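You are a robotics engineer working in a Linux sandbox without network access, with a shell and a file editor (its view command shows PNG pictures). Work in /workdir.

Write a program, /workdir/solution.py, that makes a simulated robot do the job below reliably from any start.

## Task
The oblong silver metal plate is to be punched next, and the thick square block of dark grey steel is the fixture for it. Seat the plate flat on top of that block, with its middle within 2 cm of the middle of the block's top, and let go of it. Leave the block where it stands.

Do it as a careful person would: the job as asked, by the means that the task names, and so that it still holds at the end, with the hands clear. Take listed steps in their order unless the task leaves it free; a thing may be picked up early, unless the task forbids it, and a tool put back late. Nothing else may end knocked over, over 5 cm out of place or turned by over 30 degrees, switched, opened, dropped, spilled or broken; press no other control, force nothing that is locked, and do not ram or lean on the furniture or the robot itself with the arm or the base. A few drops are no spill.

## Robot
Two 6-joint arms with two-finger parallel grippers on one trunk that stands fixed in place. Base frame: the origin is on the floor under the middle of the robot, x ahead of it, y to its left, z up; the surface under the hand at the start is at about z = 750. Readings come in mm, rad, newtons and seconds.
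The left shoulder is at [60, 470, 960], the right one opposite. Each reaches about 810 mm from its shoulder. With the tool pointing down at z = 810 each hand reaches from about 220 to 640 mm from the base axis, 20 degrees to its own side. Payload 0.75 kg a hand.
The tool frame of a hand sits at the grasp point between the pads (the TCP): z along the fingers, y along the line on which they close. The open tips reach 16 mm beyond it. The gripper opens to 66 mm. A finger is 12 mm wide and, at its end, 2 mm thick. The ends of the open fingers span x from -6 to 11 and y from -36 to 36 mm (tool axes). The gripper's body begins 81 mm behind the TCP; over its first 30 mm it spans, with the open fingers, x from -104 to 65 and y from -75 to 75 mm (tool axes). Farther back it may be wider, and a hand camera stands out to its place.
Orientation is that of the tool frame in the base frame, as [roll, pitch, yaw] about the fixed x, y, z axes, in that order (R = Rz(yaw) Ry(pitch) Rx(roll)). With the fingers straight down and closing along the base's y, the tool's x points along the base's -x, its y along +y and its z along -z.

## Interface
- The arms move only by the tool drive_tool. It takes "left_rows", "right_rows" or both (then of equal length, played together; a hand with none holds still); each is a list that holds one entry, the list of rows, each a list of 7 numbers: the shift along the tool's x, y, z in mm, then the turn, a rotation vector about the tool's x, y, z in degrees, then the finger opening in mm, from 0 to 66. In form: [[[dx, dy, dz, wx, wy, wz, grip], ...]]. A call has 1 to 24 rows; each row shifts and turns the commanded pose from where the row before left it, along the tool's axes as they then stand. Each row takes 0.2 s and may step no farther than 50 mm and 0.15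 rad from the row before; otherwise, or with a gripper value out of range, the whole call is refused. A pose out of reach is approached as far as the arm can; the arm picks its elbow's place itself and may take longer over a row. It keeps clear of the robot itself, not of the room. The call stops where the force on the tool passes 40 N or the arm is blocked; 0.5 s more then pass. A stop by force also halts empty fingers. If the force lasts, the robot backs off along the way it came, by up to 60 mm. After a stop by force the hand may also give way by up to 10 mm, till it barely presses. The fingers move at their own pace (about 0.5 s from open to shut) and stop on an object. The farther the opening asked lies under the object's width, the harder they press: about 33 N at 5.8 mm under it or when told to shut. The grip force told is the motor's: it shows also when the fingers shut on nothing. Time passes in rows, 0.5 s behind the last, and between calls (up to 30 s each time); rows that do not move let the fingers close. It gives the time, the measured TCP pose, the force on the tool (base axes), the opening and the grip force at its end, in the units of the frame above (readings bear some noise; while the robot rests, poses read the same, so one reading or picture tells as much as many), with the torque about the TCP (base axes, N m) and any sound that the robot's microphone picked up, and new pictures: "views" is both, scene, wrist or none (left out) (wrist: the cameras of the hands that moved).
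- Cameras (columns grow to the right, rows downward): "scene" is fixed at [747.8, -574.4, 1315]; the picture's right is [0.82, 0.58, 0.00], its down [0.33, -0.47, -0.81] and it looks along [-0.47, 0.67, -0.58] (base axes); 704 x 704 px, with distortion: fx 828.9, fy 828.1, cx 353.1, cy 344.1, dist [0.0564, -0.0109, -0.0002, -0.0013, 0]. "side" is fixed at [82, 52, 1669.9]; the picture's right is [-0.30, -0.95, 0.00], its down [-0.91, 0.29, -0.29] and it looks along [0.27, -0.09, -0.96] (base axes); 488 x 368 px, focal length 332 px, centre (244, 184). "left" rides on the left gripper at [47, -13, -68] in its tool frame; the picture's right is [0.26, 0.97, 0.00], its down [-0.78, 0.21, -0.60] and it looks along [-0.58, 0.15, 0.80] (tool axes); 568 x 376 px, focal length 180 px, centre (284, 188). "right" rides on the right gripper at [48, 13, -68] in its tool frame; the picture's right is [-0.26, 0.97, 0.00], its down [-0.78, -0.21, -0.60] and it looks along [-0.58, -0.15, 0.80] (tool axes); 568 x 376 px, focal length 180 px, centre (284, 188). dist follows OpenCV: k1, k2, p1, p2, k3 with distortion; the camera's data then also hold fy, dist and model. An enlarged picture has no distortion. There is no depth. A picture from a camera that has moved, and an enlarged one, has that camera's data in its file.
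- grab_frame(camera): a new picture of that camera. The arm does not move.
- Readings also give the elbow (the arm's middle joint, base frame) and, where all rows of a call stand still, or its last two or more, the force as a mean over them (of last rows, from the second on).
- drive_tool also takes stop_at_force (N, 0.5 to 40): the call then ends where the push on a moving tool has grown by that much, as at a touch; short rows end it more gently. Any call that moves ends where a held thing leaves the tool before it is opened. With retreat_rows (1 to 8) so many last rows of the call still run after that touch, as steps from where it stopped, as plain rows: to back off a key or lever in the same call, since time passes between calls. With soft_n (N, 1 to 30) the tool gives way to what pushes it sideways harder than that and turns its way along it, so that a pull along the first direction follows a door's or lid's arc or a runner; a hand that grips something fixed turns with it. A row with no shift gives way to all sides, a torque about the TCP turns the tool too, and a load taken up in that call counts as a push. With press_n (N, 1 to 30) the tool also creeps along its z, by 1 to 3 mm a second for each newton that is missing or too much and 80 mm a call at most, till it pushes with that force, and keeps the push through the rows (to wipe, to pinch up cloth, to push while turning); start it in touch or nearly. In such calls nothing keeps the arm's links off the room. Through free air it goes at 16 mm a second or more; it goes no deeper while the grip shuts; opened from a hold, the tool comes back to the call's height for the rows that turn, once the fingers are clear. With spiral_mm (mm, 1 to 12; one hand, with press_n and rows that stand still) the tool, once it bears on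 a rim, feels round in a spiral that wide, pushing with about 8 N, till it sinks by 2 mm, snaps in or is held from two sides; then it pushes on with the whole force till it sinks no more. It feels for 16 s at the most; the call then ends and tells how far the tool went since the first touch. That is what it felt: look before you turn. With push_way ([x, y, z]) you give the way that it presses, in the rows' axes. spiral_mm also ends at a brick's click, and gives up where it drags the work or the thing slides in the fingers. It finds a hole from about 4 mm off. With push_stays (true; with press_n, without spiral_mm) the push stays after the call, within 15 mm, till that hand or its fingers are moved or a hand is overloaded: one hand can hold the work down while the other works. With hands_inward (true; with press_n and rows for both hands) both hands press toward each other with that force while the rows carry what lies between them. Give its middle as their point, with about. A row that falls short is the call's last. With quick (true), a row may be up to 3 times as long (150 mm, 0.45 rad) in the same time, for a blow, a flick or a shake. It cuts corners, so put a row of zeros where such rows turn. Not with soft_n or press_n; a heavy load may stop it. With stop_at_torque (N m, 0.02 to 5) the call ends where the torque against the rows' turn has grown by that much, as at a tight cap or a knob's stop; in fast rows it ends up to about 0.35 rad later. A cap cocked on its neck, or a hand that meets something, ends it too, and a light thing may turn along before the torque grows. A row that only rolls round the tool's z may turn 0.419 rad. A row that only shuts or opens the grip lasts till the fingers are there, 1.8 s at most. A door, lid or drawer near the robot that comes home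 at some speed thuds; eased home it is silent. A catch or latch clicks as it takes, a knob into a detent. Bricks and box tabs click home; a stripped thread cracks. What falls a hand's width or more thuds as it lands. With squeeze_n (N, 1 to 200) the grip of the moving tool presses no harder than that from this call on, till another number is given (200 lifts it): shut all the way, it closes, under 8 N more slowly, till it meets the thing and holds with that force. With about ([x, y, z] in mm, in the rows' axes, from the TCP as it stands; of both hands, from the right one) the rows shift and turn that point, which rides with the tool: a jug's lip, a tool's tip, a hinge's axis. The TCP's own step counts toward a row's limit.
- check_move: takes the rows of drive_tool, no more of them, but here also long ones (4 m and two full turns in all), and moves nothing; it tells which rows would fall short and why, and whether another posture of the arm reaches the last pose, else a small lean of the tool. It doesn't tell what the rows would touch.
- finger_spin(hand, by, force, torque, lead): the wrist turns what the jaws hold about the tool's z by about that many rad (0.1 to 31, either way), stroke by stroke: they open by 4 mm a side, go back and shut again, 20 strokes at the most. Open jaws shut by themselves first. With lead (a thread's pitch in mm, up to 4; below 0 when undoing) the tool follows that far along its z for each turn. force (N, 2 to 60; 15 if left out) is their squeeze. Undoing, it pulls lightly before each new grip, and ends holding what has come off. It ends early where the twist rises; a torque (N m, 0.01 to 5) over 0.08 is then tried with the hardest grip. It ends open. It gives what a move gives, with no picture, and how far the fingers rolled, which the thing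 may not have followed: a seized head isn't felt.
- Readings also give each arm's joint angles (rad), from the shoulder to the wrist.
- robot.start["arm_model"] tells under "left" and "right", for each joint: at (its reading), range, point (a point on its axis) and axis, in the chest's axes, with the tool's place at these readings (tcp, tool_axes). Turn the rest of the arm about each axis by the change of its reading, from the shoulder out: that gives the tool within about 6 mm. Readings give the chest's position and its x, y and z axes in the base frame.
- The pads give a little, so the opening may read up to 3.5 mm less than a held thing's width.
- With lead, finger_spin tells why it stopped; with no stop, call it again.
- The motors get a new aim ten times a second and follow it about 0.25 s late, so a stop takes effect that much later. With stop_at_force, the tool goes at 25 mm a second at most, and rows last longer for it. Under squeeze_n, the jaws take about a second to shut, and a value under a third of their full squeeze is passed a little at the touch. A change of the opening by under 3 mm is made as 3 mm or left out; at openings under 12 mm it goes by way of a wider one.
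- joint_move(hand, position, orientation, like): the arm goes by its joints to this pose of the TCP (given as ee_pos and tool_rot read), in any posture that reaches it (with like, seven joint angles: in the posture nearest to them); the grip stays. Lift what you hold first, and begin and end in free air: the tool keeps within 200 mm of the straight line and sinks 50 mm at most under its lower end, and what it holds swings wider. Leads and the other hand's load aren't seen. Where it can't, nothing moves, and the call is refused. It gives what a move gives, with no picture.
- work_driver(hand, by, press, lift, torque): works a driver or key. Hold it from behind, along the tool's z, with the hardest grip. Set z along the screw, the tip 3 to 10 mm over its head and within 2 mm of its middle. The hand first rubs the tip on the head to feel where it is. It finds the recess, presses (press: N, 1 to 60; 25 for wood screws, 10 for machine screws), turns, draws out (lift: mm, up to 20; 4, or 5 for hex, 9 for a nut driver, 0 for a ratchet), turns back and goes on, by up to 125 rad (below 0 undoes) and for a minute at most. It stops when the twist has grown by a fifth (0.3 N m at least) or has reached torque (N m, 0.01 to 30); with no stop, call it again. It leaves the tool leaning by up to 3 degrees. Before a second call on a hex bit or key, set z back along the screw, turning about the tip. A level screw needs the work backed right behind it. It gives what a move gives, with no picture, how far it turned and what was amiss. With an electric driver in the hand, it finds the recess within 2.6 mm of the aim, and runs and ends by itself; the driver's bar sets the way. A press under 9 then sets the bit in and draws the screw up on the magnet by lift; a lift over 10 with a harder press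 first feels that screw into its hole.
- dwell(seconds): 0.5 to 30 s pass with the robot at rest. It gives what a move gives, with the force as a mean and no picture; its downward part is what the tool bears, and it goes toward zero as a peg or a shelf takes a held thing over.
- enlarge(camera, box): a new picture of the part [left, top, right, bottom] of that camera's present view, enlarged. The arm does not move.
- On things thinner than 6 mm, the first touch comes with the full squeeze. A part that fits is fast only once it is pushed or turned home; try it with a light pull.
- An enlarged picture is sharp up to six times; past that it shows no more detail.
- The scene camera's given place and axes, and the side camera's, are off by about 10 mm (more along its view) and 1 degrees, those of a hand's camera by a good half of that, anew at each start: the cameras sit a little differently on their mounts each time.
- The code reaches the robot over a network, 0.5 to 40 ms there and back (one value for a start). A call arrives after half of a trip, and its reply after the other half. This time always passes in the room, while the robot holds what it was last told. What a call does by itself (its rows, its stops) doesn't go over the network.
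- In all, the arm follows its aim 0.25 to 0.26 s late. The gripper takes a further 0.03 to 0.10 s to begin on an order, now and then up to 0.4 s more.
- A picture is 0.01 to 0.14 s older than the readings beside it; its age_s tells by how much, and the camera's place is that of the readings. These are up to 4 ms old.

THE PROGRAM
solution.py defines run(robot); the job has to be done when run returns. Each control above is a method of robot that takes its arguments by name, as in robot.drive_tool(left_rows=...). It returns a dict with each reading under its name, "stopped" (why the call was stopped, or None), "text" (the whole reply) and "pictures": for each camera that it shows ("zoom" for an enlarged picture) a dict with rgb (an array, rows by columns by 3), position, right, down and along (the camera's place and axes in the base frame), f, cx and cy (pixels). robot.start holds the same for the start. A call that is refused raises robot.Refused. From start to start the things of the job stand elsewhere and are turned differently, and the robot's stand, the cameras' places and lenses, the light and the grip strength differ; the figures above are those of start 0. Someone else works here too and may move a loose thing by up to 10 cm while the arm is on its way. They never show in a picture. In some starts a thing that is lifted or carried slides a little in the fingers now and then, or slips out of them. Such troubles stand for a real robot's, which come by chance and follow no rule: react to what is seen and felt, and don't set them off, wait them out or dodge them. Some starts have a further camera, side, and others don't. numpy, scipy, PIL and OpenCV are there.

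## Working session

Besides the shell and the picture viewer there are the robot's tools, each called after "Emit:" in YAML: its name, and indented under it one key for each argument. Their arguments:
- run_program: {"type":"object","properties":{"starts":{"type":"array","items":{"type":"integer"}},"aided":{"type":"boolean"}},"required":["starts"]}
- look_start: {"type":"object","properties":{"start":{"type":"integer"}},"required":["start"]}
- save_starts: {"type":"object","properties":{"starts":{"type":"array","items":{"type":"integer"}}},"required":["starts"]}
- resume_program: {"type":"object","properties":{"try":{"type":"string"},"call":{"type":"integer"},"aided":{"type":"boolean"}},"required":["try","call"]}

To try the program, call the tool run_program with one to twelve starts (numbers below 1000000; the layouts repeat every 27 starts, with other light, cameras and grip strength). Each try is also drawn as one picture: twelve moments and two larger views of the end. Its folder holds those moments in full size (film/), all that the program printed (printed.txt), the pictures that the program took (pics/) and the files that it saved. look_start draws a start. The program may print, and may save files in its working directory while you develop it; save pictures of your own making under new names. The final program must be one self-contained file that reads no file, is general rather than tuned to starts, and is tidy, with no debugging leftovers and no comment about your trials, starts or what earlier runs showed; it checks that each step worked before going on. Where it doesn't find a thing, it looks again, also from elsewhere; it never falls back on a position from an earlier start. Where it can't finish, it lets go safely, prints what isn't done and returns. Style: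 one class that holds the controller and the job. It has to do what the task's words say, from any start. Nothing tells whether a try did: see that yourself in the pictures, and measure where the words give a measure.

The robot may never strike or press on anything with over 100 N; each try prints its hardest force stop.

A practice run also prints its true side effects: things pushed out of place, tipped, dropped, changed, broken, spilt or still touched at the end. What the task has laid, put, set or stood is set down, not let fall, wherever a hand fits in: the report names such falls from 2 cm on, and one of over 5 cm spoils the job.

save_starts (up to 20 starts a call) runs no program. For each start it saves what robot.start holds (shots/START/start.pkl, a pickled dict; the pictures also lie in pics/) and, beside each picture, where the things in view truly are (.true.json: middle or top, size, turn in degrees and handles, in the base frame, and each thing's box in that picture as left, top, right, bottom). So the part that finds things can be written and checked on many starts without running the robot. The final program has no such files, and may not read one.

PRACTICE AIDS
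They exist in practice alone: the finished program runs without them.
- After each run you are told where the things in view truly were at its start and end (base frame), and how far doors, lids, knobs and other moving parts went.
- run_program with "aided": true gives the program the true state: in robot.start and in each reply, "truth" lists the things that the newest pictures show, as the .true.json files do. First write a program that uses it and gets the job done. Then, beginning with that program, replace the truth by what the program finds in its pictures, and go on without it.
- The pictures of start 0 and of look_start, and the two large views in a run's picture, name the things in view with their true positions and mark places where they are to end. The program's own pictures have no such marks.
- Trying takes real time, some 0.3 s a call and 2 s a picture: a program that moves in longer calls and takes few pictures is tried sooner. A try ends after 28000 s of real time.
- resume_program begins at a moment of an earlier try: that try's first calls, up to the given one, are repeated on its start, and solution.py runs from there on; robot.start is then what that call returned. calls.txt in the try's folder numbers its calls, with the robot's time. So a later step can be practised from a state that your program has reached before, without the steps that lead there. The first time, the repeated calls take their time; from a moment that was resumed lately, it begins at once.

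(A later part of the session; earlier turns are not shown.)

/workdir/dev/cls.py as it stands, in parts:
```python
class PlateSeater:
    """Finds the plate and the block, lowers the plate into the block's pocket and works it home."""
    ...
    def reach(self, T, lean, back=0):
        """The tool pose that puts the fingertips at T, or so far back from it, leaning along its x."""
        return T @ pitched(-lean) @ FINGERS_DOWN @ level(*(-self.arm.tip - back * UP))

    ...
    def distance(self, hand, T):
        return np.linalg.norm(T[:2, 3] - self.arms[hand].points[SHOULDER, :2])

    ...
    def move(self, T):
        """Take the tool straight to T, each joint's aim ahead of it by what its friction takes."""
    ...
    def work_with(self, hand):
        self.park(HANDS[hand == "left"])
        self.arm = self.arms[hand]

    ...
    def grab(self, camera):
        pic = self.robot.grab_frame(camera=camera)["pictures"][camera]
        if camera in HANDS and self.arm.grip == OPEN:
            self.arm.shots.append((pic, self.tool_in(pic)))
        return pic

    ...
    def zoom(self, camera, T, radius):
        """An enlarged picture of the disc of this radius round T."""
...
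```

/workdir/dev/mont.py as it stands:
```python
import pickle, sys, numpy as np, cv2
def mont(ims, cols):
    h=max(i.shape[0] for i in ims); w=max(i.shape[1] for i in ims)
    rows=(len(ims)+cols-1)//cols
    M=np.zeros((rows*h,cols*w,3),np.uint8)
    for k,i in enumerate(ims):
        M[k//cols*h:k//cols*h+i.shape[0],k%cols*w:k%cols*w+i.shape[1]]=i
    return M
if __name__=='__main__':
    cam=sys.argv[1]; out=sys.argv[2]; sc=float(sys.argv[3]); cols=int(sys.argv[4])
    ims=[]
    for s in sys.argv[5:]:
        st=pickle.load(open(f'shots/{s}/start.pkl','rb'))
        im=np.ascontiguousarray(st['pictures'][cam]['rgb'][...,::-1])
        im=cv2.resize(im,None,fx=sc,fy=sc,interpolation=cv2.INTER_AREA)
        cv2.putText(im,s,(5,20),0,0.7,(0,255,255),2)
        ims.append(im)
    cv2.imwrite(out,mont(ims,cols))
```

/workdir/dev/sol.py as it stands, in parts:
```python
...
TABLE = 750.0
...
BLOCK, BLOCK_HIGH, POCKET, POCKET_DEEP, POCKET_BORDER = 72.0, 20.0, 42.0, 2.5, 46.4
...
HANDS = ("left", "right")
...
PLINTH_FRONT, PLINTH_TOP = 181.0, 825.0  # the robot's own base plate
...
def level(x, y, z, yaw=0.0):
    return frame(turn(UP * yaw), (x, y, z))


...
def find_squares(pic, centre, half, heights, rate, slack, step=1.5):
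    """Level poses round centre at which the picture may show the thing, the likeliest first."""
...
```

```bash
cd /workdir; sed -n 421,900p dev/cls.py; cat dev/dbg.py
```

```text
            self.look("block", 15, "plate")
            if self.seated():
                return True
            if self.nudges == MOST_NUDGES or not self.over_pocket():
                raise RuntimeError("the plate does not lie flat in the pocket")
            other, own = self.pushes(HANDS[hand == "left"]), self.pushes(hand)
            if own[lean, k] > min(*own.values(), *other.values()) + 1.3:
                return False
            self.nudge(lean)

    def set_aside(self):
        """Lay the held plate on a bright, bare stretch of the table that both hands reach."""
        pic = self.grab("scene")

        def clutter(T):
            view, seen = top_view(pic, T, 55, 2)
            return np.ptp(view) - view.min() + 0.002 * max(self.distance(hand, T) for hand in HANDS) + 9 * (not seen.all())

        spot = min((level(x, y, TABLE) for x in range(310, 450, 20) for y in range(-140, 141, 20)), key=clutter)
        spot = self.easiest_side(spot @ frame(turn(np.cross(UP, self.known["block"][:3, 2]))))
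        for height in (40, 10):
            self.move(self.offer(spot, 0, height))
        if not self.creep(self.offer(spot, 0, -25), self.far_edge()[:3, 3], (9, 9, 1), steps=30):
            raise RuntimeError("the plate did not come to rest on the table")
        self.let_go()

    def free_hand(self):
        """Get the hand empty, open and off the table."""
        if self.pose()[2, 3] < TABLE + 50:
            self.lift(TABLE + 60 - self.pose()[2, 3])
        if self.holding():
            self.set_aside()
        self.set_grip(OPEN)

    def attempt(self):
        """Go on with the job from whatever state it is in. False if it is to go on with another grip or from another side."""
        self.free_hand()
        self.survey()
        if not self.over_pocket():
            self.pick()
            if not self.carry():
                self.set_aside()
                return False
            self.lower()
        return self.work_home()

    def succeeds(self, step):
        try:
            return step()
        except (RuntimeError, np.linalg.LinAlgError, cv2.error, self.robot.Refused) as setback:
            print(f"Setback: {setback}.")
            return False

    def withdraw(self):
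        self.free_hand()
        self.park(self.arm.name)
        return True

    def run(self):
        done = any(self.succeeds(self.attempt) for _ in range(12))
        clear = any(self.succeeds(self.withdraw) for _ in range(3))
        print("The plate is seated in the block." if done else "Not done: the plate is not seated flat in the block.")
        if not clear:
            print("Not done: the hand is not clear of the work.")


def run(robot):
    PlateSeater(robot).run()


import pickle, time, traceback
np.set_printoptions(precision=1, suppress=True, linewidth=220)
LOG, TRUTH, VERBOSE = [], {}, True
import builtins
TRACE = []
def print(*a):
    line = ' '.join(map(str, a)); TRACE.append(line)
    if line[:1] not in ' [': builtins.print(line)
def eul(T): return np.degrees(Rotation.from_matrix(T[:3, :3]).as_euler('ZYX'))
class Spy:
    def __init__(s, robot): s.r = robot; s.n = 0; s.t = 0; s.note(robot.start)
    def note(s, o):
        for t in o.get('truth', []): TRUTH[t['name']] = t
        s.t = o.get('time', s.t)
    def __getattr__(s, name):
        f = getattr(s.r, name)
        if name in ('start', 'Refused'): return f
        def g(**k):
            o = f(**k); s.n += 1; s.note(o); return o
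        return g
def tp():
    if not TRUTH: return ''
    t = TRUTH.get('oblong blank backup plate'); b = TRUTH.get('steel punching block')
    return f"TRUE {t['centre']} {t['yaw']} {t['tilt']} B {b['centre'][:2]} {b['yaw']}" if t and b else ''
def wrap(name, after=None, before=False):
    f = getattr(PlateSeater, name)
    def g(s, *a, **k):
        if before: print(f'[{s.robot.n} {s.robot.t:.0f}s] == {name}', *[x for x in a if isinstance(x, str)], s.arm.name)
        r = f(s, *a, **k)
        if after: after(s, r, *a, **k)
        return r
    setattr(PlateSeater, name, g)
for n in 'locate inspect pick carry lower work_home set_aside withdraw'.split(): wrap(n, before=True)
def a_zoom(s, pic, cam, T, radius): LOG.append(dict(tag=str(s.robot.n), cam=cam, pic=pic, guess=T, radius=radius, known=dict(s.known), truth=dict(TRUTH)))
wrap('zoom', a_zoom)
def a_grab(s, pic, cam): LOG.append(dict(tag=str(s.robot.n), cam=cam, pic=pic, grab=True, tool=s.tool_in(pic) if cam in HANDS else None, known=dict(s.known), truth=dict(TRUTH)))
wrap('grab', a_grab)
def a_measure(s, seen, cam, thing, guess, wide):
    line = f'  see#{s.robot.n} {cam} {thing}'
    if not seen: line += f' NONE at {guess[:3, 3]}'
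    elif len(seen) == 2: D = s.on_block(); line += f' B {seen["block"][:3, 3]} {eul(seen["block"])} rel {D[:3, 3]} {eul(D)}'
    else:
        for n, T in seen.items(): line += f' {n[0].upper()} {T[:3, 3]} {eul(T)}'
    if s.held is not None: line += f' tip {apply(np.linalg.inv(squared(s.held, FINGERS_DOWN)), s.arm.tip)}'
    print(line, tp())
wrap('measure', a_measure)
def a_move(s, r, T):
    e = difference(s.pose(), T)
    if VERBOSE: print('  move', T[:3, 3].round(), 'lean', round(tilt_of(T @ FINGERS_DOWN)), 'miss', e[:3], np.degrees(e[3:]), 'push', round(s.push(), 1), 'F', s.reading('ft_force'))
wrap('move', a_move)
_creep, _send, STEPS, SENDS = PlateSeater.creep, PlateSeater.send, [], []
def send(s, aims):
    z0, a0 = apply(s.pose(), s.arm.tip)[2], s.arm.aim
    try: _send(s, aims)
    finally:
        SENDS.append(dict(n=s.robot.n, arm=s.arm.name, a0=a0, sent=aims[-1], aim=s.arm.aim, q=s.joints(), F=s.reading('ft_force'), T=s.pose(), many=len(aims)))
    STEPS.append(f"{(s.forward(a0, s.arm.tip)[1] @ (aims[-1] - a0))[2]:.1f}/{apply(s.pose(), s.arm.tip)[2] - z0:.1f}/{s.push():.1f}")
PlateSeater.send = send
def creep(s, T, point, tol, *a, **k):
    n = s.robot.n; STEPS.clear()
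    try: r = _creep(s, T, point, tol, *a, **k)
    finally: print(f'    free {s.arm.free:.1f} steps', *STEPS)
    e = difference(T @ level(*point), s.pose() @ level(*point))
    if VERBOSE: print('  creep', s.robot.n - n, r, 'left', e[:3] @ turn(UP * yaw_of(T @ FINGERS_DOWN)), np.degrees(e[3:]), 'F', s.reading('ft_force'))
    return r
PlateSeater.creep = creep
wrap('set_grip', lambda s, r, o: o < 60 and print('  grip', o, s.reading('opening'), s.reading('finger_force')))
_ff = find_fingers
def find_fingers(shots):
    r = _ff(shots); print('  fingers', r[0], round(r[1], 2), 'singles', *[f'{a} {b:.2f}' for a, b in (_ff([x]) for x in shots)]); return r
def run(robot):
    spy = Spy(robot)
    try: PlateSeater(spy).run()
    except Exception: traceback.print_exc(); print(traceback.format_exc())
    finally:
        print('calls', spy.n, 'time', spy.t); pickle.dump(LOG, open('log.pkl', 'wb')); pickle.dump(SENDS, open('sends.pkl', 'wb')); open('trace.txt', 'w').write('\n'.join(TRACE) + '\n')
```

```bash
cd /workdir; grep -n -v '^    free\|^  move\|^  creep' runs/038_start54/trace.txt | cut -c1-220 | head -60; ls dev; cat dev/showlog.py; cat dev/t26.py
```

```text
1:[0 0s] == locate plate right
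2:  see#2 scene plate P [ 580.4 -160.5  727.6] [142.6   0.9   0.4] TRUE [583.0, -148.0, 753.0] 143.0 0 B [259.0, 98.0] -148.0
3:[2 0s] == locate block right
4:  see#4 scene block NONE at [277.6  73.7 770. ] TRUE [583.0, -148.0, 753.0] 143.0 0 B [259.0, 98.0] -148.0
5:  see#5 scene block B [ 542.2 -258.1  768.9] [11.9  4.5  0.4] TRUE [583.0, -148.0, 753.0] 143.0 0 B [259.0, 98.0] -148.0
7:[6 10s] == inspect block right
9:  see#10 right block NONE at [ 582.7 -292.6  770. ] TRUE [583.0, -148.0, 753.0] 143.0 0 B [259.0, 98.0] -148.0
10:  see#11 right block NONE at [ 535.3 -299.3  770. ] TRUE [583.0, -148.0, 753.0] 143.0 0 B [259.0, 98.0] -148.0
11:  see#12 right block NONE at [ 600.7 -291.1  770. ] TRUE [583.0, -148.0, 753.0] 143.0 0 B [259.0, 98.0] -148.0
12:  see#13 right block NONE at [ 494.2 -400.6  770. ] TRUE [583.0, -148.0, 753.0] 143.0 0 B [259.0, 98.0] -148.0
13:  see#14 right block B [ 545.3 -227.8  752.5] [11.3 -1.1 -3.1] TRUE [583.0, -148.0, 753.0] 143.0 0 B [259.0, 98.0] -148.0
14:[14 16s] == inspect plate right
16:  see#17 right plate P [ 586.4 -143.2  755.5] [143.3   0.8  -0.4] TRUE [583.0, -148.0, 753.0] 143.0 0 B [259.0, 98.0] -148.0
17:  fingers [ 1.  -0.2 -1.8] 0.55 singles [ 1.  -0.2 -2.2] 0.68 [ 1.  -0.2 -1.4] 0.51 [ 1.  -0.2 -1.8] 0.47
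18:[17 20s] == pick right
19:  grip 56.0 55.9 0.1
21:  see#20 right plate P [ 586.5 -143.   755.7] [143.3   0.8  -0.5] TRUE [583.0, -148.0, 753.0] 143.0 0 B [259.0, 98.0] -148.0
23:  see#22 right plate P [ 585.1 -143.2  756.2] [143.4   0.8  -0.5] TRUE [583.0, -148.0, 753.0] 143.0 0 B [259.0, 98.0] -148.0
25:  see#24 right plate P [ 584.7 -143.1  756.2] [143.4   0.8  -0.5] TRUE [583.0, -148.0, 753.0] 143.0 0 B [259.0, 98.0] -148.0
30:  grip 0 39.6 25.7
31:  see#46 right plate P [ 598.  -137.8  798.1] [143.1   2.4  -4. ] tip [-2.9  0.3 -2.6] TRUE [597.0, -143.0, 794.0] 143.0 4 B [259.0, 98.0] -148.0
32:[46 44s] == carry right
34:  see#48 right block B [ 543.8 -228.5  756.6] [11.2 -1.8 -6.5] rel [-7.9 -1.5 21.7] [0.8 6.8 2.9] tip [-2.8  0.3 -2.6] TRUE [532.0, -233.0, 774.0] 101.0 7 B [259.0, 98.0] -148.0
35:[48 48s] == lower right
37:  see#50 right block B [ 556.  -226.4  754. ] [11.9  3.2 -6.2] rel [-18.8   0.5  26.4] [-1.3  0.8  0.2] tip [-2.8  0.3 -2.5] TRUE [536.0, -230.0, 777.0] 100.0 8 B [259.0, 98.0] -148.0
40:  see#65 right block P [ 553.7 -226.   771.6] [102.    5.7   5.9] tip [-2.8  0.3 -2.5] TRUE [551.0, -229.0, 768.0] 101.0 9 B [259.0, 98.0] -148.0
43:  see#75 right block B [ 562.7 -226.6  755. ] [12.1  6.2  0.2] rel [-9.3  2.1 13.3] [ 0.1 -6.1 -5.4] tip [-2.9  0.3 -2.4] TRUE [552.0, -229.0, 766.0] 102.0 5 B [259.0, 98.0] -148.0
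46:  see#81 right block B [ 560.5 -229.5  756.4] [ 7.7 10.2  3.4] rel [-1.5  3.8 10.9] [ 4.9 -4.6 -2.8] tip [-2.9  0.2 -2.4] TRUE [558.0, -228.0, 765.0] 102.0 7 B [259.0, 98.0] -148.0
47:Setback: the plate did not come down over the pocket.
48:[83 72s] == set_aside right
53:  grip 48.0 47.4 0.1
54:[101 90s] == inspect block right
56:  see#105 right block B [605.6 -69.9 785.5] [-1.7 -3.7 -4. ] TRUE [387.0, -3.0, 752.0] -180.0 0 B [259.0, 98.0] -148.0
57:[105 97s] == inspect plate right
59:  see#109 right plate P [387.8   4.2 754. ] [-179.5    0.9   -0.1] TRUE [387.0, -3.0, 752.0] -180.0 0 B [259.0, 98.0] -148.0
60:  fingers [ 1.  -0.2 -1.6] 0.51 singles [ 1.  -0.2 -1.4] 0.51 [ 1.  -0.2 -1.8] 0.47 [ 1.  -0.2 -1.6] 0.47 [ 1.  -0.2 -1.6] 0.62
61:[109 104s] == pick right
62:  grip 56.0 55.9 0.0
64:  see#112 right plate P [387.5   4.5 754. ] [-179.5    0.8   -0.1] TRUE [387.0, -3.0, 752.0] -180.0 0 B [259.0, 98.0] -148.0
66:  see#114 right plate P [386.6   4.1 754.5] [-179.5    0.8   -0.1] TRUE [387.0, -3.0, 752.0] -180.0 0 B [259.0, 98.0] -148.0
68:  see#116 right plate P [386.2   3.9 754.7] [-179.4    0.8   -0.1] TRUE [387.0, -3.0, 752.0] -180.0 0 B [259.0, 98.0] -148.0
73:  grip 0 39.6 25.2
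74:  see#131 right plate P [396.7  15.1 792.9] [-179.6    3.1   -3. ] tip [-2.2  0.3 -2.8] TRUE [398.0, 8.0, 790.0] 180.0 4 B [259.0, 98.0] -148.0
75:[131 123s] == carry right
76:[131 123s] == set_aside right
81:  grip 48.0 47.4 0.1
82:[150 143s] == inspect block right
84:  see#153 right block NONE at [ 523.9 -234.3  770. ] TRUE [311.0, -124.0, 752.0] 89.0 0 B [259.0, 98.0] -148.0
85:  see#154 right block NONE at [688.  -81.4 770. ] TRUE [311.0, -124.0, 752.0] 89.0 0 B [259.0, 98.0] -148.0
86:  see#155 right block NONE at [690.1  87.7 770. ] TRUE [311.0, -124.0, 752.0] 89.0 0 B [259.0, 98.0] -148.0
87:  see#156 right block NONE at [607.9 -27.5 770. ] TRUE [311.0, -124.0, 752.0] 89.0 0 B [259.0, 98.0] -148.0
88:  see#157 right block NONE at [ 667.1 -249.9  770. ] TRUE [311.0, -124.0, 752.0] 89.0 0 B [259.0, 98.0] -148.0
89:  see#158 right block NONE at [ 731.3 -233.5  770. ] TRUE [311.0, -124.0, 752.0] 89.0 0 B [259.0, 98.0] -148.0
90:  see#159 right block NONE at [605.6 -69.9 770. ] TRUE [311.0, -124.0, 752.0] 89.0 0 B [259.0, 98.0] -148.0
91:Setback: the block is not seen where it was.
92:[159 147s] == locate block right
93:  see#161 scene block NONE at [278.3  72.4 770. ] TRUE [311.0, -124.0, 752.0] 89.0 0 B [259.0, 98.0] -148.0
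94:  see#162 scene block NONE at [ 493.8 -428.4  770. ] TRUE [311.0, -124.0, 752.0] 89.0 0 B [259.0, 98.0] -148.0
95:  see#163 scene block NONE at [208.2 -17.  770. ] TRUE [311.0, -124.0, 752.0] 89.0 0 B [259.0, 98.0] -148.0
96:  see#164 scene block NONE at [197.3  -4.5 770. ] TRUE [311.0, -124.0, 752.0] 89.0 0 B [259.0, 98.0] -148.0
base.py
cls.py
cls_v011.py
cls_v029.py
ctl.py
dbg.py
e1.py
e2.py
e3.py
e4.py
e5.py
e6.py
head.py
kin.py
last.sh
list.py
m1.png
m2.png
meas.py
meas2.py
mkresume.py
mm.py
mont.py
platecases.pkl
showlog.py
sol.py
sol_half.py
sol_v011.py
sol_v029.py
solution_016.py
t1.py
t10.py
t11.py
t12.py
t13.py
t14.py
t15.py
t2.py
t20.py
t21.py
t22.py
t23.py
t24.py
t25.py
t26.py
t27.py
t28.py
t3.py
t30.py
t31.py
t32.py
t33.py
t34.py
t4.py
t5.py
t6.py
t7.py
t8.py
t9.py
vis.py
import sys,pickle,cv2,numpy as np,glob
sys.path.insert(0,'/workdir/dev')
from mont import mont
ims=[]
for a in sys.argv[1:]:
    run,tags=a.split(':'); log=pickle.load(open(glob.glob(f'runs/{run}/log.pkl')[0],'rb'))
    for l in log:
        if l['tag'] in tags.split(','):
            im=np.ascontiguousarray(l['pic']['rgb'][...,::-1])
            if im.shape[0]>400: im=cv2.resize(im,(376,376),interpolation=cv2.INTER_AREA)
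            im=cv2.resize(im,None,fx=.8,fy=.8,interpolation=cv2.INTER_AREA)
            cv2.putText(im,run[4:]+' '+l['tag'],(5,16),0,0.6,(0,255,255),2); ims.append(im)
cv2.imwrite('dev/m1.png',mont(ims,3))
import pickle,sys
exec(open('dev/sol.py').read()+open('dev/cls.py').read())
np.set_printoptions(precision=1, suppress=True, linewidth=200)
run,tag=sys.argv[1].split(':')
l=[l for l in pickle.load(open(f'runs/{run}/log.pkl','rb')) if l['tag']==tag][0]
pic,T=l['pic'],l['guess']; wide=l['radius']-52; screens=[]
outer,pocket=block_edges(pic,T,screens)
print('guess',T[:3,3],np.degrees(Rotation.from_matrix(T[:3,:3]).as_euler('ZYX')))
im=np.ascontiguousarray(pic['rgb'][...,::-1]); ims=[]
for guess in [T]+search_edges(pic, T, np.vstack([outer, pocket[pocket[:, 2] == 0][::2]]), wide, wide+4):
    M = fit_edges(pic, guess, block_edges(pic, guess, screens)[0], (4, 2.8, 1.8, 1.2), guess)[0]
    outer, pocket = block_edges(pic, M, screens); E=np.vstack([outer, pocket])
    M, fits = fit_edges(pic, M, E, (0.9, 0.7), guess)
    print('  ',guess[:3,3],'->',M[:3,3],np.degrees(Rotation.from_matrix(M[:3,:3]).as_euler('ZYX')),'outer',np.nansum(fits[:len(outer)]),len(outer),'all',np.nansum(fits),np.isfinite(fits).sum())
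    i=im.copy()
    for u,f in zip(project(pic,apply(M,E[:,:3])),fits): cv2.circle(i,tuple(u.astype(int)),2,(0,255,0) if f==1 else (0,0,255),-1)
    ims.append(i)
from mont import mont
cv2.imwrite('dev/m1.png',mont(ims[:2],2))
```

```bash
cd /workdir; python3 dev/showlog.py 038_start54:3,4,5,14; ls shots | tr '\n' ' '; ls shots/0 shots/0/pics
```

```text
0 1 10 11 12 13 14 15 16 17 18 19 2 20 21 22 23 24 25 26 27 28 29 3 30 31 32 33 34 35 36 37 38 39 4 43 5 50 6 7 8 9 shots/0:
pics
start.pkl

shots/0/pics:
000_left.json
000_left.png
000_left.true.json
000_right.json
000_right.png
000_right.true.json
000_scene.json
000_scene.png
000_scene.true.json
000_side.json
000_side.png
000_side.true.json
```

View /workdir/dev/m1.png

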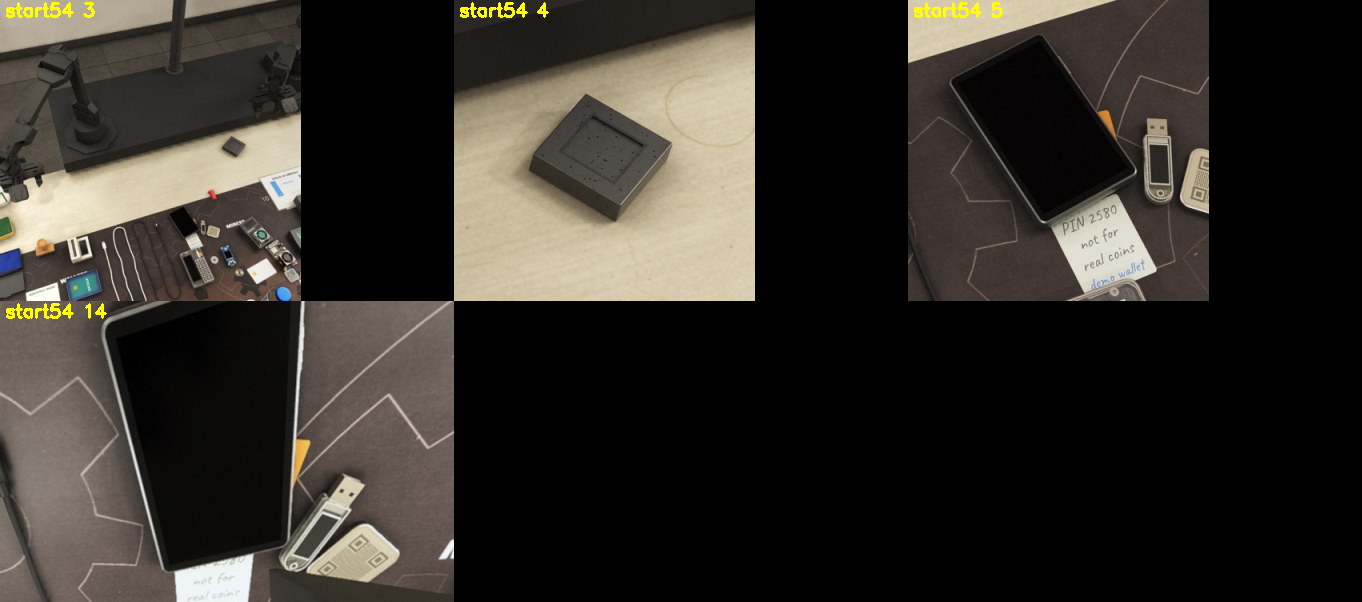

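```bash
cd /workdir; for t in 4 5 14 105; do python3 dev/t26.py 038_start54:$t; done; cat dev/t33.py; ls runs | wc -l; ls runs/*/log.pkl | wc -l; du -sh runs
```

```text
guess [277.6  73.7 770. ] [30.  0.  0.]
   [277.6  73.7 770. ] -> [257.9  87.6 741. ] [31.7  0.2 -0.9] outer 74.0 88 all 149.0 169
   [276.7  71.9 769.6] -> [257.9  87.6 741. ] [31.7  0.2 -0.9] outer 74.0 88 all 149.0 169
   [276.7  71.9 769.6] -> [257.9  87.6 741. ] [31.7  0.2 -0.9] outer 74.0 88 all 149.0 169
   [280.   64.6 763.7] -> [266.   74.7 741.9] [31.7  0.2 -0.8] outer 60.0 88 all 111.0 169
   [273.4  68.9 770.1] -> [249.1  93.5 728.5] [34.7  3.9  0.2] outer 57.0 74 all 120.0 155
guess [ 543.6 -254.6  770. ] [10.  0.  0.]
   [ 543.6 -254.6  770. ] -> [ 530.3 -247.4  737.9] [12.   4.6 -6.9] outer 76.0 88 all 120.0 169
   [ 541.8 -249.7  772. ] -> [ 542.  -250.8  772.5] [ 9.4  4.3 11.2] outer 48.0 74 all 86.0 146
   [ 537.6 -250.2  773.5] -> [ 531.9 -246.1  758.3] [11.5  3.5  3.1] outer 61.0 88 all 108.0 160
   [ 537.6 -250.2  773.5] -> [ 534.6 -249.   764.9] [8.4 6.2 7.8] outer 50.0 74 all 87.0 146
   [ 542.1 -258.3  769.7] -> [ 542.2 -258.1  768.9] [11.9  4.5  0.4] outer 63.0 88 all 109.0 160
guess [ 534.6 -232.   770. ] [10.  0.  0.]
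   [ 534.6 -232.   770. ] -> [ 537.4 -230.   760.3] [ 9.4 -7.7 -3.9] outer 56.0 74 all 94.0 155
   [ 543.9 -230.7  756.4] -> [ 545.3 -227.8  752.5] [11.3 -1.1 -3.1] outer 57.0 74 all 105.0 155
   [ 526.7 -227.8  776.2] -> [ 526.3 -229.3  779. ] [11.3  0.9 -1.2] outer 57.0 74 all 93.0 155
   [ 521.2 -229.4  782.4] -> [ 521.8 -229.8  783.1] [11.4 -1.4 -1.6] outer 48.0 74 all 93.0 155
   [ 542.  -228.8  755.8] -> [ 541.7 -228.3  756.2] [13.7  0.1 -5. ] outer 48.0 74 all 96.0 155
guess [611.5 -54.  770. ] [0. 0. 0.]
   [611.5 -54.  770. ] -> [618.1 -47.9 765. ] [0.9 0.5 0.3] outer 61.0 88 all 91.0 178
   [616.  -40.1 768.1] -> [617.4 -37.1 766.1] [0.  0.5 0. ] outer 51.0 88 all 78.0 178
   [620.1 -47.8 763.3] -> [617.7 -50.9 765.7] [ 0.1 -0.1 -1.3] outer 59.0 88 all 89.0 178
   [616.8 -41.6 767.1] -> [622.1 -34.7 760. ] [ 3.5 -2.2  2.4] outer 51.0 88 all 87.0 178
   [613.5 -35.4 770.9] -> [615.6 -32.9 768.7] [-0.2 -0.  -0.5] outer 54.0 88 all 85.0 178
import pickle,time,sys,glob,numpy as np
A={};B={}
exec(open('dev/sol_v029.py').read(),A); exec(open('dev/sol.py').read(),B)
np.set_printoptions(precision=1,suppress=True,linewidth=200)
n=same=0; D=[]; DB=[]; tt=[0,0]
for run in sys.argv[1:]:
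  for f in sorted(glob.glob(f'runs/{run}/log.pkl')):
    L=[e for e in pickle.load(open(f,'rb')) if 'guess' in e][:40]
    for e in L:
        pic,G=e['pic'],e['guess']; isb=e['radius']>=52+8 and e['radius'] not in (63,); P=e['known']['plate'] if isb else G
        wide=e['radius']-(52 if isb else 28); rs=[]; bs=[]
        for i,M in enumerate((A,B)):
            t=time.time(); r=None; scr=[]
            if P is not None and M['apart'](P,G)<70:
                r=M['fit_plate'](pic,P,wide+8); scr=[M['apply'](P if r is None else r,M['PLATE_BODY'])]
            rs.append(r); bs.append(M['fit_block'](pic,G,wide,wide+4,scr) if isb and wide>8 else None); tt[i]+=time.time()-t
        for nm,(a,b),acc in (('plate',rs,D),('block',bs,DB)):
            if (a is None)!=(b is None): print(f[5:-8],e['tag'],e['cam'],nm,'old' if b is None else 'NEW','only',(a if b is None else b)[:3,3],flush=True)
            elif a is not None:
                d=A['difference'](A['squared'](b,a),a)*[1,1,1,57,57,57]; acc.append(d)
                if abs(d).max()>0.8: print(f[5:-8],e['tag'],e['cam'],nm,'diff',d,flush=True)
print(len(D),np.std(D,0)*10,len(DB),np.std(DB,0)*10,tt)
74
68
3.0G	runs
```

```bash
cd /workdir; cp dev/sol.py dev/sol_v038.py; cp dev/cls.py dev/cls_v038.py; cat > dev/collect.py <<'EOF'

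def collect(self):
    def some(camera, centre, half, n):
        spots = find_squares(self.grab(camera), centre, half, [TABLE + BLOCK_HIGH, TABLE], rate_block, 4.5 if camera in HANDS else 1.5)
        near = (T for T in spots if T[0, 3] > PLINTH_FRONT - 20 and min(self.distance(hand, T) for hand in HANDS) < 760)
        for T in islice(near, n): self.zoom(camera, T, 66)
    for camera in ("scene", "side"):
        if camera in self.pictures: some(camera, (450, 0), 620, 7)
    self.work_with("right")
    for x, y in ((330, -30), (520, -80), (520, -300)):
        self.move(self.reach(level(x, y, TABLE + 10), np.radians(25), 120))
        some("right", (x, y), 200, 4)
PlateSeater.run = collect
EOF
cat dev/sol.py dev/cls.py dev/dbg.py dev/collect.py > solution.py; cat runs/038_start61/trace.txt | cut -c1-250 | sed -n '20,200p'
```

```text
  see#18 right plate P [579.5 -38.3 749. ] [144.1   2.8   1.8] TRUE [583.0, -48.0, 753.0] 143.0 0 B [339.0, 137.0] -49.0
    free 4.5 steps -1.9/-1.4/5.0 -1.6/-0.3/4.3 -1.7/-2.1/4.1 -1.8/-2.4/3.9
  creep 4 False left [-0.3 -0.4 -1. ] [ 0.2 -0.  -0.2] F [-8.8, -6.7, 4.4]
    free 4.5 steps -1.9/0.9/5.7 -1.3/-2.3/3.8 -1.9/-2.1/3.4 -2.0/-0.3/4.4 -1.7/0.0/5.3 -1.4/0.0/8.7
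  creep 6 True left [-1.1  0.5 -6.6] [-0.   0.2  0. ] F [-5.7, -4.5, 9.1]
  grip 0 39.4 31.6
  see#32 right plate P [586.  -31.5 784.2] [143.5   3.   -1. ] tip [-3.8  0.2 -3. ] TRUE [591.0, -43.0, 788.0] 142.0 3 B [339.0, 137.0] -49.0
[32 35s] == carry right
[32 35s] == set_aside right
  move [ 430. -106.  813.] lean 28 miss [-0.5  2.  -2.3] [-0.   0.1  0.1] push -10.1 F [13.9, 13.0, -9.0]
  move [ 432. -107.  783.] lean 28 miss [2.5 0.1 5.5] [ 0.7 -0.6 -0. ] push 5.4 F [2.8, 3.0, 5.4]
    free 5.4 steps -1.6/-1.5/3.8 -1.9/-1.5/5.5 -1.6/-2.7/4.6 -1.9/-4.8/3.1 -2.1/-2.3/5.4 -1.8/-0.6/6.0 -1.6/-0.5/6.9 -1.2/-0.1/7.8 -0.9/-0.1/8.1 -0.8/0.0/6.4 -1.3/0.0/8.1 -0.8/0.0/8.2 -0.8/0.0/9.0 -0.6/0.1/8.5 -0.7/0.0/9.3 -0.5/-0.1/9.5
  creep 16 True left [ -0.8   0.7 -26.3] [0.1 0.1 0. ] F [-2.9, -0.9, 9.6]
  grip 47.0 47.3 0.2
  move [ 395. -473. 1003.] lean 0 miss [-4.  -0.4  0.4] [ 0.7  0.3 -0.2] push -7.7 F [-1.5, 0.5, -8.8]
[59 64s] == inspect block left
  move [325. 164. 883.] lean 15 miss [ 3.1  4.6 -4.3] [ 1.1 -0.5  0.4] push 5.7 F [-7.9, 9.9, 1.7]
  see#62 left block B [328.4 141.3 772.3] [39.  -0.9  0.7] TRUE [439.0, -108.0, 759.0] 177.0 18 B [339.0, 137.0] -49.0
[62 68s] == inspect plate left
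  move [432. -45. 858.] lean 30 miss [-2.3 -1.6 -1.5] [ 0.4  0.2 -0.5] push 3.7 F [-17.5, 18.1, 0.5]
  see#65 left plate NONE at [ 587.5 -118.3  755. ] TRUE [439.0, -108.0, 759.0] 177.0 18 B [339.0, 137.0] -49.0
  see#66 left plate P [430.3 -96.  757. ] [174.5  19.   -1. ] TRUE [439.0, -108.0, 759.0] 177.0 18 B [339.0, 137.0] -49.0
  fingers [10.6 -8.2 -7.2] 0.63 singles [10.6 -8.2 -7.2] 0.65 [10.8 -8.4 -7.4] 0.61 [10.6 -8.4 -7.2] 0.65
[66 72s] == pick left
  grip 56.0 56.1 0.1
  move [409. -51. 857.] lean 34 miss [ 1.9 -0.4 -4.3] [ 0.2 -0.1 -0. ] push -6.6 F [14.5, -19.4, -3.9]
  see#69 left plate P [431.4 -95.6 754.3] [174.4  19.1  -1.5] TRUE [439.0, -108.0, 759.0] 177.0 18 B [339.0, 137.0] -49.0
  move [423. -79. 809.] lean 34 miss [1.9 0.8 4. ] [-0.1  0.  -0.1] push 4.1 F [-14.7, 20.7, 3.2]
  see#71 left plate P [431.9 -95.9 755.3] [174.5  19.1  -1.4] TRUE [439.0, -108.0, 759.0] 177.0 18 B [339.0, 137.0] -49.0
  move [ 431. -102.  782.] lean 34 miss [-1.8  0.7 -0.2] [-0.1 -0.3  0.4] push 4.1 F [-16.5, 24.9, 4.8]
  see#73 left plate P [432.3 -95.7 756. ] [174.5  19.1  -1.5] TRUE [439.0, -108.0, 759.0] 177.0 18 B [339.0, 137.0] -49.0
    free 4.5 steps -1.8/-1.2/3.6 -2.0/-0.8/5.2 -1.5/-3.7/4.2 -1.1/-0.3/5.0
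  creep 4 False left [-0.5 -0.1 -1.5] [0.3 0.5 0. ] F [-13.7, 19.9, 5.8]
    free 4.5 steps -1.5/-1.8/4.0 -1.8/-0.2/6.3 -1.2/-0.0/5.7 -1.3/-0.0/6.9 -1.0/-0.0/7.4 -0.8/-0.0/7.5 -0.8/-0.2/4.3 -1.7/-0.0/6.3 -1.1/-0.2/5.8 -1.3/0.0/7.0 -0.9/0.1/5.5 -1.4/0.0/6.7
  creep 12 True left [-0.5 -0.8 -8.1] [0.7 0.2 0.1] F [-6.0, 6.8, 7.0]
  grip 0 39.4 31.8
  see#93 left plate P [ 440.4 -107.5  793.7] [171.9  22.4   0.9] tip [-6.1 -0.5 -3.1] TRUE [448.0, -119.0, 797.0] 174.0 22 B [339.0, 137.0] -49.0
[93 94s] == carry left
  move [338. 137. 818.] lean 22 miss [ 0.2 -1.9  2.3] [-0.7  0.3 -0.2] push -8.6 F [10.8, -10.3, -7.1]
  see#95 left block P [337.9 145.4 807.4] [128.9  -0.3  -6.4] tip [-5.9 -0.6 -3.1] TRUE [335.0, 131.0, 804.0] 131.0 6 B [339.0, 137.0] -49.0
  see#97 left block P [337.8 145.4 807.5] [128.9  -0.3  -6.3] tip [-6.  -0.5 -3. ] TRUE [335.0, 131.0, 804.0] 131.0 6 B [339.0, 137.0] -49.0
  see#98 left block P [337.7 145.4 807.5] [128.9  -0.3  -6.3] tip [-6.  -0.5 -3. ] TRUE [335.0, 131.0, 804.0] 131.0 6 B [339.0, 137.0] -49.0
  see#99 left block B [342.4 151.7 771.2] [38.5 -0.8  0. ] rel [-7.  -2.  36.4] [ 0.4 -5.5  0.2] tip [-5.9 -0.5 -3. ] TRUE [335.0, 131.0, 804.0] 131.0 6 B [339.0, 137.0] -49.0
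  move [351. 148. 817.] lean 22 miss [-0.6  0.8 -1.4] [ 0.2  0.1 -0.2] push 2.9 F [-14.3, 10.1, 1.3]
  see#101 left block B [342.2 152.2 771.4] [-141.2    0.3    0.1] rel [-11.3   0.3  31.7] [-0.5  6.9 -0.2] tip [-5.9 -0.5 -3.1] TRUE [348.0, 145.0, 800.0] 130.0 7 B [339.0, 137.0] -49.0
[101 100s] == lower left
  move [348. 146. 800.] lean 23 miss [ 2.5 -1.5  2.2] [-0.3 -0.4  0.2] push 4.3 F [4.7, -2.2, 4.6]
  see#103 left block B [341.7 151.8 771.1] [-141.1    0.9   -0.6] rel [-9.3  2.9 18.5] [0.4 5.7 1.3] tip [-5.9 -0.6 -3. ] TRUE [348.0, 141.0, 786.0] 131.0 6 B [339.0, 137.0] -49.0
    free 4.5 steps -1.7/-2.1/3.9 -1.8/-2.2/4.6 -1.5/-1.0/3.9 -1.8/-1.4/4.4 -0.9/-0.9/4.7 -0.4/-1.4/4.3 -0.0/-0.1/4.6 -0.0/-0.9/3.7 0.1/-0.5/3.7 0.1/-0.5/3.6
  creep 10 False left [-0.2  0.2  2.6] [0.1 0.1 0.1] F [-4.3, 4.2, 3.4]
  see#114 left block B [341.8 151.4 771.3] [-141.3    0.6   -0.6] rel [-4.5 -0.1  7.2] [0.3 6.3 0.3] tip [-5.9 -0.5 -3. ] TRUE [343.0, 140.0, 775.0] 131.0 7 B [339.0, 137.0] -49.0
    free 4.5 steps -0.0/-0.1/3.0 -0.0/0.0/3.4
  creep 2 False left [0.4 0.4 1.5] [ 0.   0.3 -0.2] F [-6.1, 6.6, 3.1]
  see#117 left block B [341.8 151.4 771.4] [-141.2    0.6   -0.6] rel [-4.6 -0.   7.1] [0.3 6.3 0.2] tip [-6.  -0.6 -3. ] TRUE [343.0, 140.0, 775.0] 131.0 7 B [339.0, 137.0] -49.0
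    free 4.5 steps -2.0/-1.4/3.9 -1.9/-1.4/4.7 -1.6/-0.1/6.5 -1.1/-0.3/7.4 -0.8/-0.3/8.4 -0.5/0.0/9.9
  creep 6 True left [-0.3 -0.4 -4. ] [0.3 0.1 0.2] F [-9.1, 8.2, 9.6]
  see#124 left block B [342.2 151.2 771.2] [-141.1    0.6   -0.5] rel [-3.1  0.7  3.6] [0.1 4.2 0.5] tip [-6.  -0.5 -3. ] TRUE [342.0, 138.0, 771.0] 131.0 4 B [339.0, 137.0] -49.0
  grip 47.0 47.3 0.5
[126 118s] == work_home left
  move [344. 142. 827.] lean 14 miss [-1.   2.5 -2.4] [0.5 0.4 0.4] push -9.1 F [-0.7, 0.7, -9.2]
  see#129 left block B [343.  152.  772.9] [-141.3    1.    -0.4] rel [-3.   0.8  3. ] [ 0.1  3.4 -0.4] TRUE [342.0, 139.0, 771.0] 131.0 4 B [339.0, 137.0] -49.0
  grip 0 0.0 24.3
  move [361. 155. 798.] lean 14 miss [-0.5 -1.1  1.3] [-0.1 -0.3 -0.4] push 5.4 F [-11.0, 8.6, 4.4]
    free 5.4 steps -1.7/-1.4/5.5 -1.7/-1.9/3.9 -2.0/-0.9/5.2 -1.7/-2.0/4.9 -1.9/-0.6/5.5 -1.7/-0.9/4.8 -1.8/-1.6/4.9 -1.8/-1.3/6.8 -1.3/-0.1/8.6 -0.7/-0.2/7.9 -0.9/0.0/11.3
  creep 11 True left [ 0.8 -0.6 -9.4] [ 0.2  0.  -0. ] F [0.8, 1.2, 11.3]
    free 5.4 steps 0.0/-0.1/10.5 0.0/0.1/9.2 -0.6/0.2/10.7 0.0/-2.0/8.1 -0.9/0.0/10.5
  creep 5 True left [-0.3  0.4 -3.3] [-0.1 -0.5  0.1] F [3.4, 1.6, 10.6]
  move [345. 142. 829.] lean 14 miss [ 0.2  0.7 -1.2] [0.2 0.2 0.2] push -8.5 F [-0.9, 1.9, -8.8]
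  see#151 left block B [342.4 151.7 772.8] [-141.2    0.9   -0.4] rel [0.1 0.8 1.6] [ 0.  -0.2 -0.4] TRUE [339.0, 136.0, 770.0] 131.0 0 B [339.0, 137.0] -49.0
  grip 0 0.0 24.6
  move [322. 156. 796.] lean 14 miss [ 1.9 -3.7  3.5] [-0.5 -0.4 -0.2] push 5.4 F [5.0, -2.2, 5.8]
    free 5.4 steps -2.0/-1.9/4.9 -2.0/-2.0/5.5 -2.0/-2.1/5.8 -1.9/-2.0/5.4 -2.0/-3.5/4.8 -2.0/-1.4/5.1 -2.0/-0.3/8.5 -1.1/0.0/10.0 -0.6/-0.0/10.2 -0.5/-0.0/9.7 -0.7/0.0/10.5
  creep 11 True left [ 0.6 -1.5 -9.3] [ 0.3  0.4 -0. ] F [4.1, -2.2, 10.7]
    free 5.4 steps -0.1/0.0/7.9 -1.3/-0.0/14.4 -0.0/0.0/15.2 -0.0/-0.0/16.6 -0.0/0.0/19.4 -0.0/-0.1/22.5 -0.0/-0.0/19.1 -0.0/0.1/20.4
  creep 8 True left [-0.2 -0.7 -5. ] [0.5 0.5 0.1] F [-15.1, 16.7, 19.3]
  move [344. 142. 829.] lean 14 miss [-1.1  3.5 -2.6] [0.2 0.2 0.5] push 3.5 F [-12.5, 10.4, 1.3]
  see#176 left block B [345.1 147.9 772.9] [-141.7    0.9   -0.4] rel [0.1 0.9 1.7] [ 0.  -0.1 -0.3] TRUE [342.0, 133.0, 770.0] 130.0 0 B [342.0, 133.0] -50.0
  grip 0 0.0 24.9
  move [324. 153. 796.] lean 14 miss [ 1.3 -2.3  2.1] [-0.  -0.1 -0.2] push 5.6 F [4.7, -2.1, 6.0]
    free 5.6 steps -2.0/-2.6/4.7 -2.0/-1.7/4.7 -2.0/-1.6/4.8 -2.0/-1.6/5.3 -2.0/-3.2/4.7 -2.0/-1.0/7.4 -1.8/-0.0/11.4 -0.6/-0.0/12.9
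  creep 8 True left [-0.   0.4 -9.3] [-0.2 -0.2 -0.1] F [1.9, -0.7, 13.0]
    free 5.6 steps -0.0/-0.1/16.6 -0.0/-0.1/16.2 -0.0/-0.1/15.4 -0.0/0.0/14.2 -0.0/0.1/14.7 -0.0/-0.0/14.8
  creep 6 True left [ 0.1 -0.  -4.8] [0.7 1.  0.1] F [-12.2, 15.1, 13.9]
  move [347. 138. 829.] lean 14 miss [-1.9  1.6 -1.5] [ 0.1 -0.  -0.2] push 3.5 F [-13.7, 11.6, 1.0]
  see#196 left block B [346.9 146.6 772.8] [-142.2    1.    -0.4] rel [0.1 0.9 1.5] [ 0.1 -0.3 -0.2] TRUE [343.0, 131.0, 770.0] 130.0 0 B [343.0, 132.0] -50.0
  grip 0 0.0 24.1
  move [326. 151. 796.] lean 14 miss [ 1.4 -1.4  0.4] [-0.3 -0.1  0.1] push 4.8 F [4.0, -2.5, 5.1]
    free 4.8 steps -2.0/-1.1/6.3 -2.0/-2.2/5.3 -2.0/-2.8/3.3 -2.0/-1.3/4.2 -2.0/-1.8/4.7 -2.0/-0.8/9.8 -1.1/-0.0/12.4
  creep 7 True left [-1.  -0.1 -9.4] [ 0.1 -0.  -0.3] F [1.1, -0.8, 12.5]
    free 4.8 steps -0.0/0.0/14.2 -0.0/-0.1/15.6 -0.0/0.3/16.6 -0.0/-0.3/16.0 -0.0/-0.1/15.4 -0.0/-0.0/16.2
  creep 6 True left [ 0.5  0.6 -4.8] [0.7 0.6 0.1] F [-12.5, 12.9, 15.3]
  move [348. 137. 829.] lean 14 miss [-1.8  1.6 -1.2] [ 0.2 -0.  -0.1] push 2.4 F [-13.3, 12.4, -0.1]
  see#215 left block B [348.6 144.8 772.9] [-142.6    1.    -0.5] rel [0.1 0.9 1.6] [ 0.  -0.3 -0.3] TRUE [345.0, 129.0, 770.0] 130.0 0 B [345.0, 130.0] -50.0
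  grip 0 0.0 24.3
  move [328. 150. 796.] lean 14 miss [ 2.6 -2.7  1.5] [-0.  -0.1  0.2] push 5.8 F [4.3, -2.6, 6.2]
    free 5.8 steps -2.0/-1.9/4.9 -2.0/-1.9/4.2 -2.0/-1.4/4.2 -2.0/-3.2/4.5 -2.0/-2.4/5.1 -2.0/-0.6/7.4 -2.0/-0.0/12.5 -0.9/0.0/10.3 -1.6/0.0/15.7
  creep 9 True left [ 0.3 -1.2 -9.1] [ 0.2  0.2 -0.2] F [-3.1, 3.5, 15.5]
    free 5.8 steps -0.0/-0.1/14.8 -0.0/0.0/17.9 -0.0/0.0/19.2 -0.0/0.2/20.0 -0.0/-0.2/19.1 -0.0/0.1/19.0 -0.0/-0.3/17.9
  creep 7 True left [-0.2 -0.  -4.9] [ 0.5  0.6 -0. ] F [-14.5, 16.0, 16.9]
  move [350. 135. 829.] lean 14 miss [-2.7  2.9 -2.4] [ 0.4  0.3 -0.2] push 2.2 F [-11.5, 10.9, 0.0]
  see#237 left block B [351.3 141.2 772.8] [-142.9    1.    -0.6] rel [0.1 0.9 1.6] [ 0.  -0.2 -0.3] TRUE [348.0, 126.0, 770.0] 129.0 0 B [347.0, 126.0] -51.0
  grip 0 0.0 24.1
  move [331. 146. 796.] lean 14 miss [ 1.8 -3.   3.1] [-0.3 -0.1  0.3] push 4.8 F [4.2, -2.7, 5.2]
    free 4.8 steps -2.0/-2.8/5.0 -2.0/-1.6/4.8 -2.0/-1.3/4.8 -2.0/-2.9/5.0 -2.0/-2.2/4.8 -2.0/-1.9/7.9 -2.0/-0.0/11.0 -1.3/-0.1/14.4
  creep 8 True left [ 0.9  0.7 -9.3] [-0.2  0.2  0. ] F [-9.0, 9.9, 13.8]
    free 4.8 steps -0.0/0.0/16.2 -0.0/-0.3/14.6 -0.0/0.2/17.7 -0.0/-0.0/17.4 -0.0/0.1/19.6 -0.0/-0.0/16.4 -0.0/0.0/15.4
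  creep 7 True left [-0.2  0.9 -5.1] [0.6 0.5 0.1] F [-12.2, 13.6, 14.5]
  move [353. 131. 829.] lean 14 miss [-1.7  0.9 -3. ] [ 0.1  0.1 -0.2] push 3.5 F [-13.1, 12.2, 1.1]
  see#258 left block B [353.8 138.6 772.8] [-143.4    1.    -0.4] rel [0.1 0.9 1.5] [ 0.  -0.3 -0.3] TRUE [350.0, 123.0, 770.0] 129.0 0 B [349.0, 124.0] -51.0
  grip 0 0.0 24.9
  move [333. 144. 796.] lean 14 miss [ 1.7 -1.4  1.5] [-0.6 -0.2 -0. ] push 5.1 F [4.9, -2.9, 5.5]
    free 5.1 steps -2.0/-2.2/5.0 -2.0/-1.9/5.3 -2.0/-2.1/4.1 -2.0/-1.8/5.2 -2.0/-1.4/4.8 -2.0/-1.5/7.4 -2.0/-0.1/11.4 -1.6/0.0/13.2 -1.1/0.0/14.7 -0.6/-0.0/18.1
  creep 10 True left [ 0.3 -0.1 -9.3] [ 0.1  0.2 -0.1] F [4.2, -1.5, 18.3]
    free 5.1 steps -0.0/0.0/17.6 -0.0/0.0/20.0 -0.0/0.0/20.4 -0.0/-0.3/18.1 -0.0/0.1/19.6 -0.0/0.2/19.2 -0.0/-0.1/19.5
  creep 7 True left [-0.1 -0.7 -4.9] [0.7 0.7 0. ] F [-15.0, 17.5, 18.4]
  move [355. 129. 829.] lean 14 miss [-3.8  3.7 -4.2] [0.7 0.2 0.2] push 1.6 F [-11.6, 10.3, -0.4]
  see#281 left block B [356.9 134.3 773. ] [-143.9    1.    -0.5] rel [0.  0.9 1.6] [ 0.  -0.3 -0.3] TRUE [353.0, 119.0, 770.0] 128.0 0 B [353.0, 120.0] -52.0
Setback: the plate does not lie flat in the pocket.
[281 254s] == inspect plate left
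  move [356. 149. 879.] lean 15 miss [ 3.2 -2.5  3.8] [-0.2  0.2 -0.1] push -7.4 F [13.1, -11.8, -2.2]
  see#284 left plate P [342.5 124.9 773.2] [126.3  -0.6  -0.9] TRUE [353.0, 119.0, 770.0] 128.0 0 B [353.0, 120.0] -52.0
[284 259s] == inspect block left
  move [356. 150. 879.] lean 15 miss [-0.1  0.4 -0.2] [-0.  -0.3 -0.2] push -8.0 F [11.8, -12.8, -2.9]
  see#287 left block B [341.7 125.7 772.1] [36.3 -0.8  0.9] rel [-0.1 -1.1  1. ] [ 0.  -0.1 -0.3] TRUE [353.0, 119.0, 770.0] 128.0 0 B [353.0, 120.0] -52.0
  fingers [10.8 -8.4 -7.4] 0.61 singles [10.8 -8.4 -7.4] 0.61 [10.6 -8.4 -7.2] 0.65 [10.8 -8.2 -7.2] 0.58 [10.8 -8.4 -7.4] 0.59
[287 260s] == work_home left
  move [351. 126. 828.] lean 14 miss [-0.3  2.1 -0.5] [-0.1 -0.   0. ] push 5.0 F [-8.8, 11.0, 2.8]
  see#289 left block B [342.3 124.6 772.5] [-53.7   0.8   0.7] rel [1.  0.  1.4] [ 0.  -0.3  0.2] TRUE [353.0, 119.0, 770.0] 128.0 0 B [353.0, 120.0] -52.0
[289 265s] == withdraw left
  move [406. 478. 994.] lean 0 miss [-1.8 -2.4 -5.4] [-1.1  0.6 -0. ] push 3.3 F [-13.7, -0.9, -5.7]
The plate is seated in the block.
calls 291 time 270.3
```

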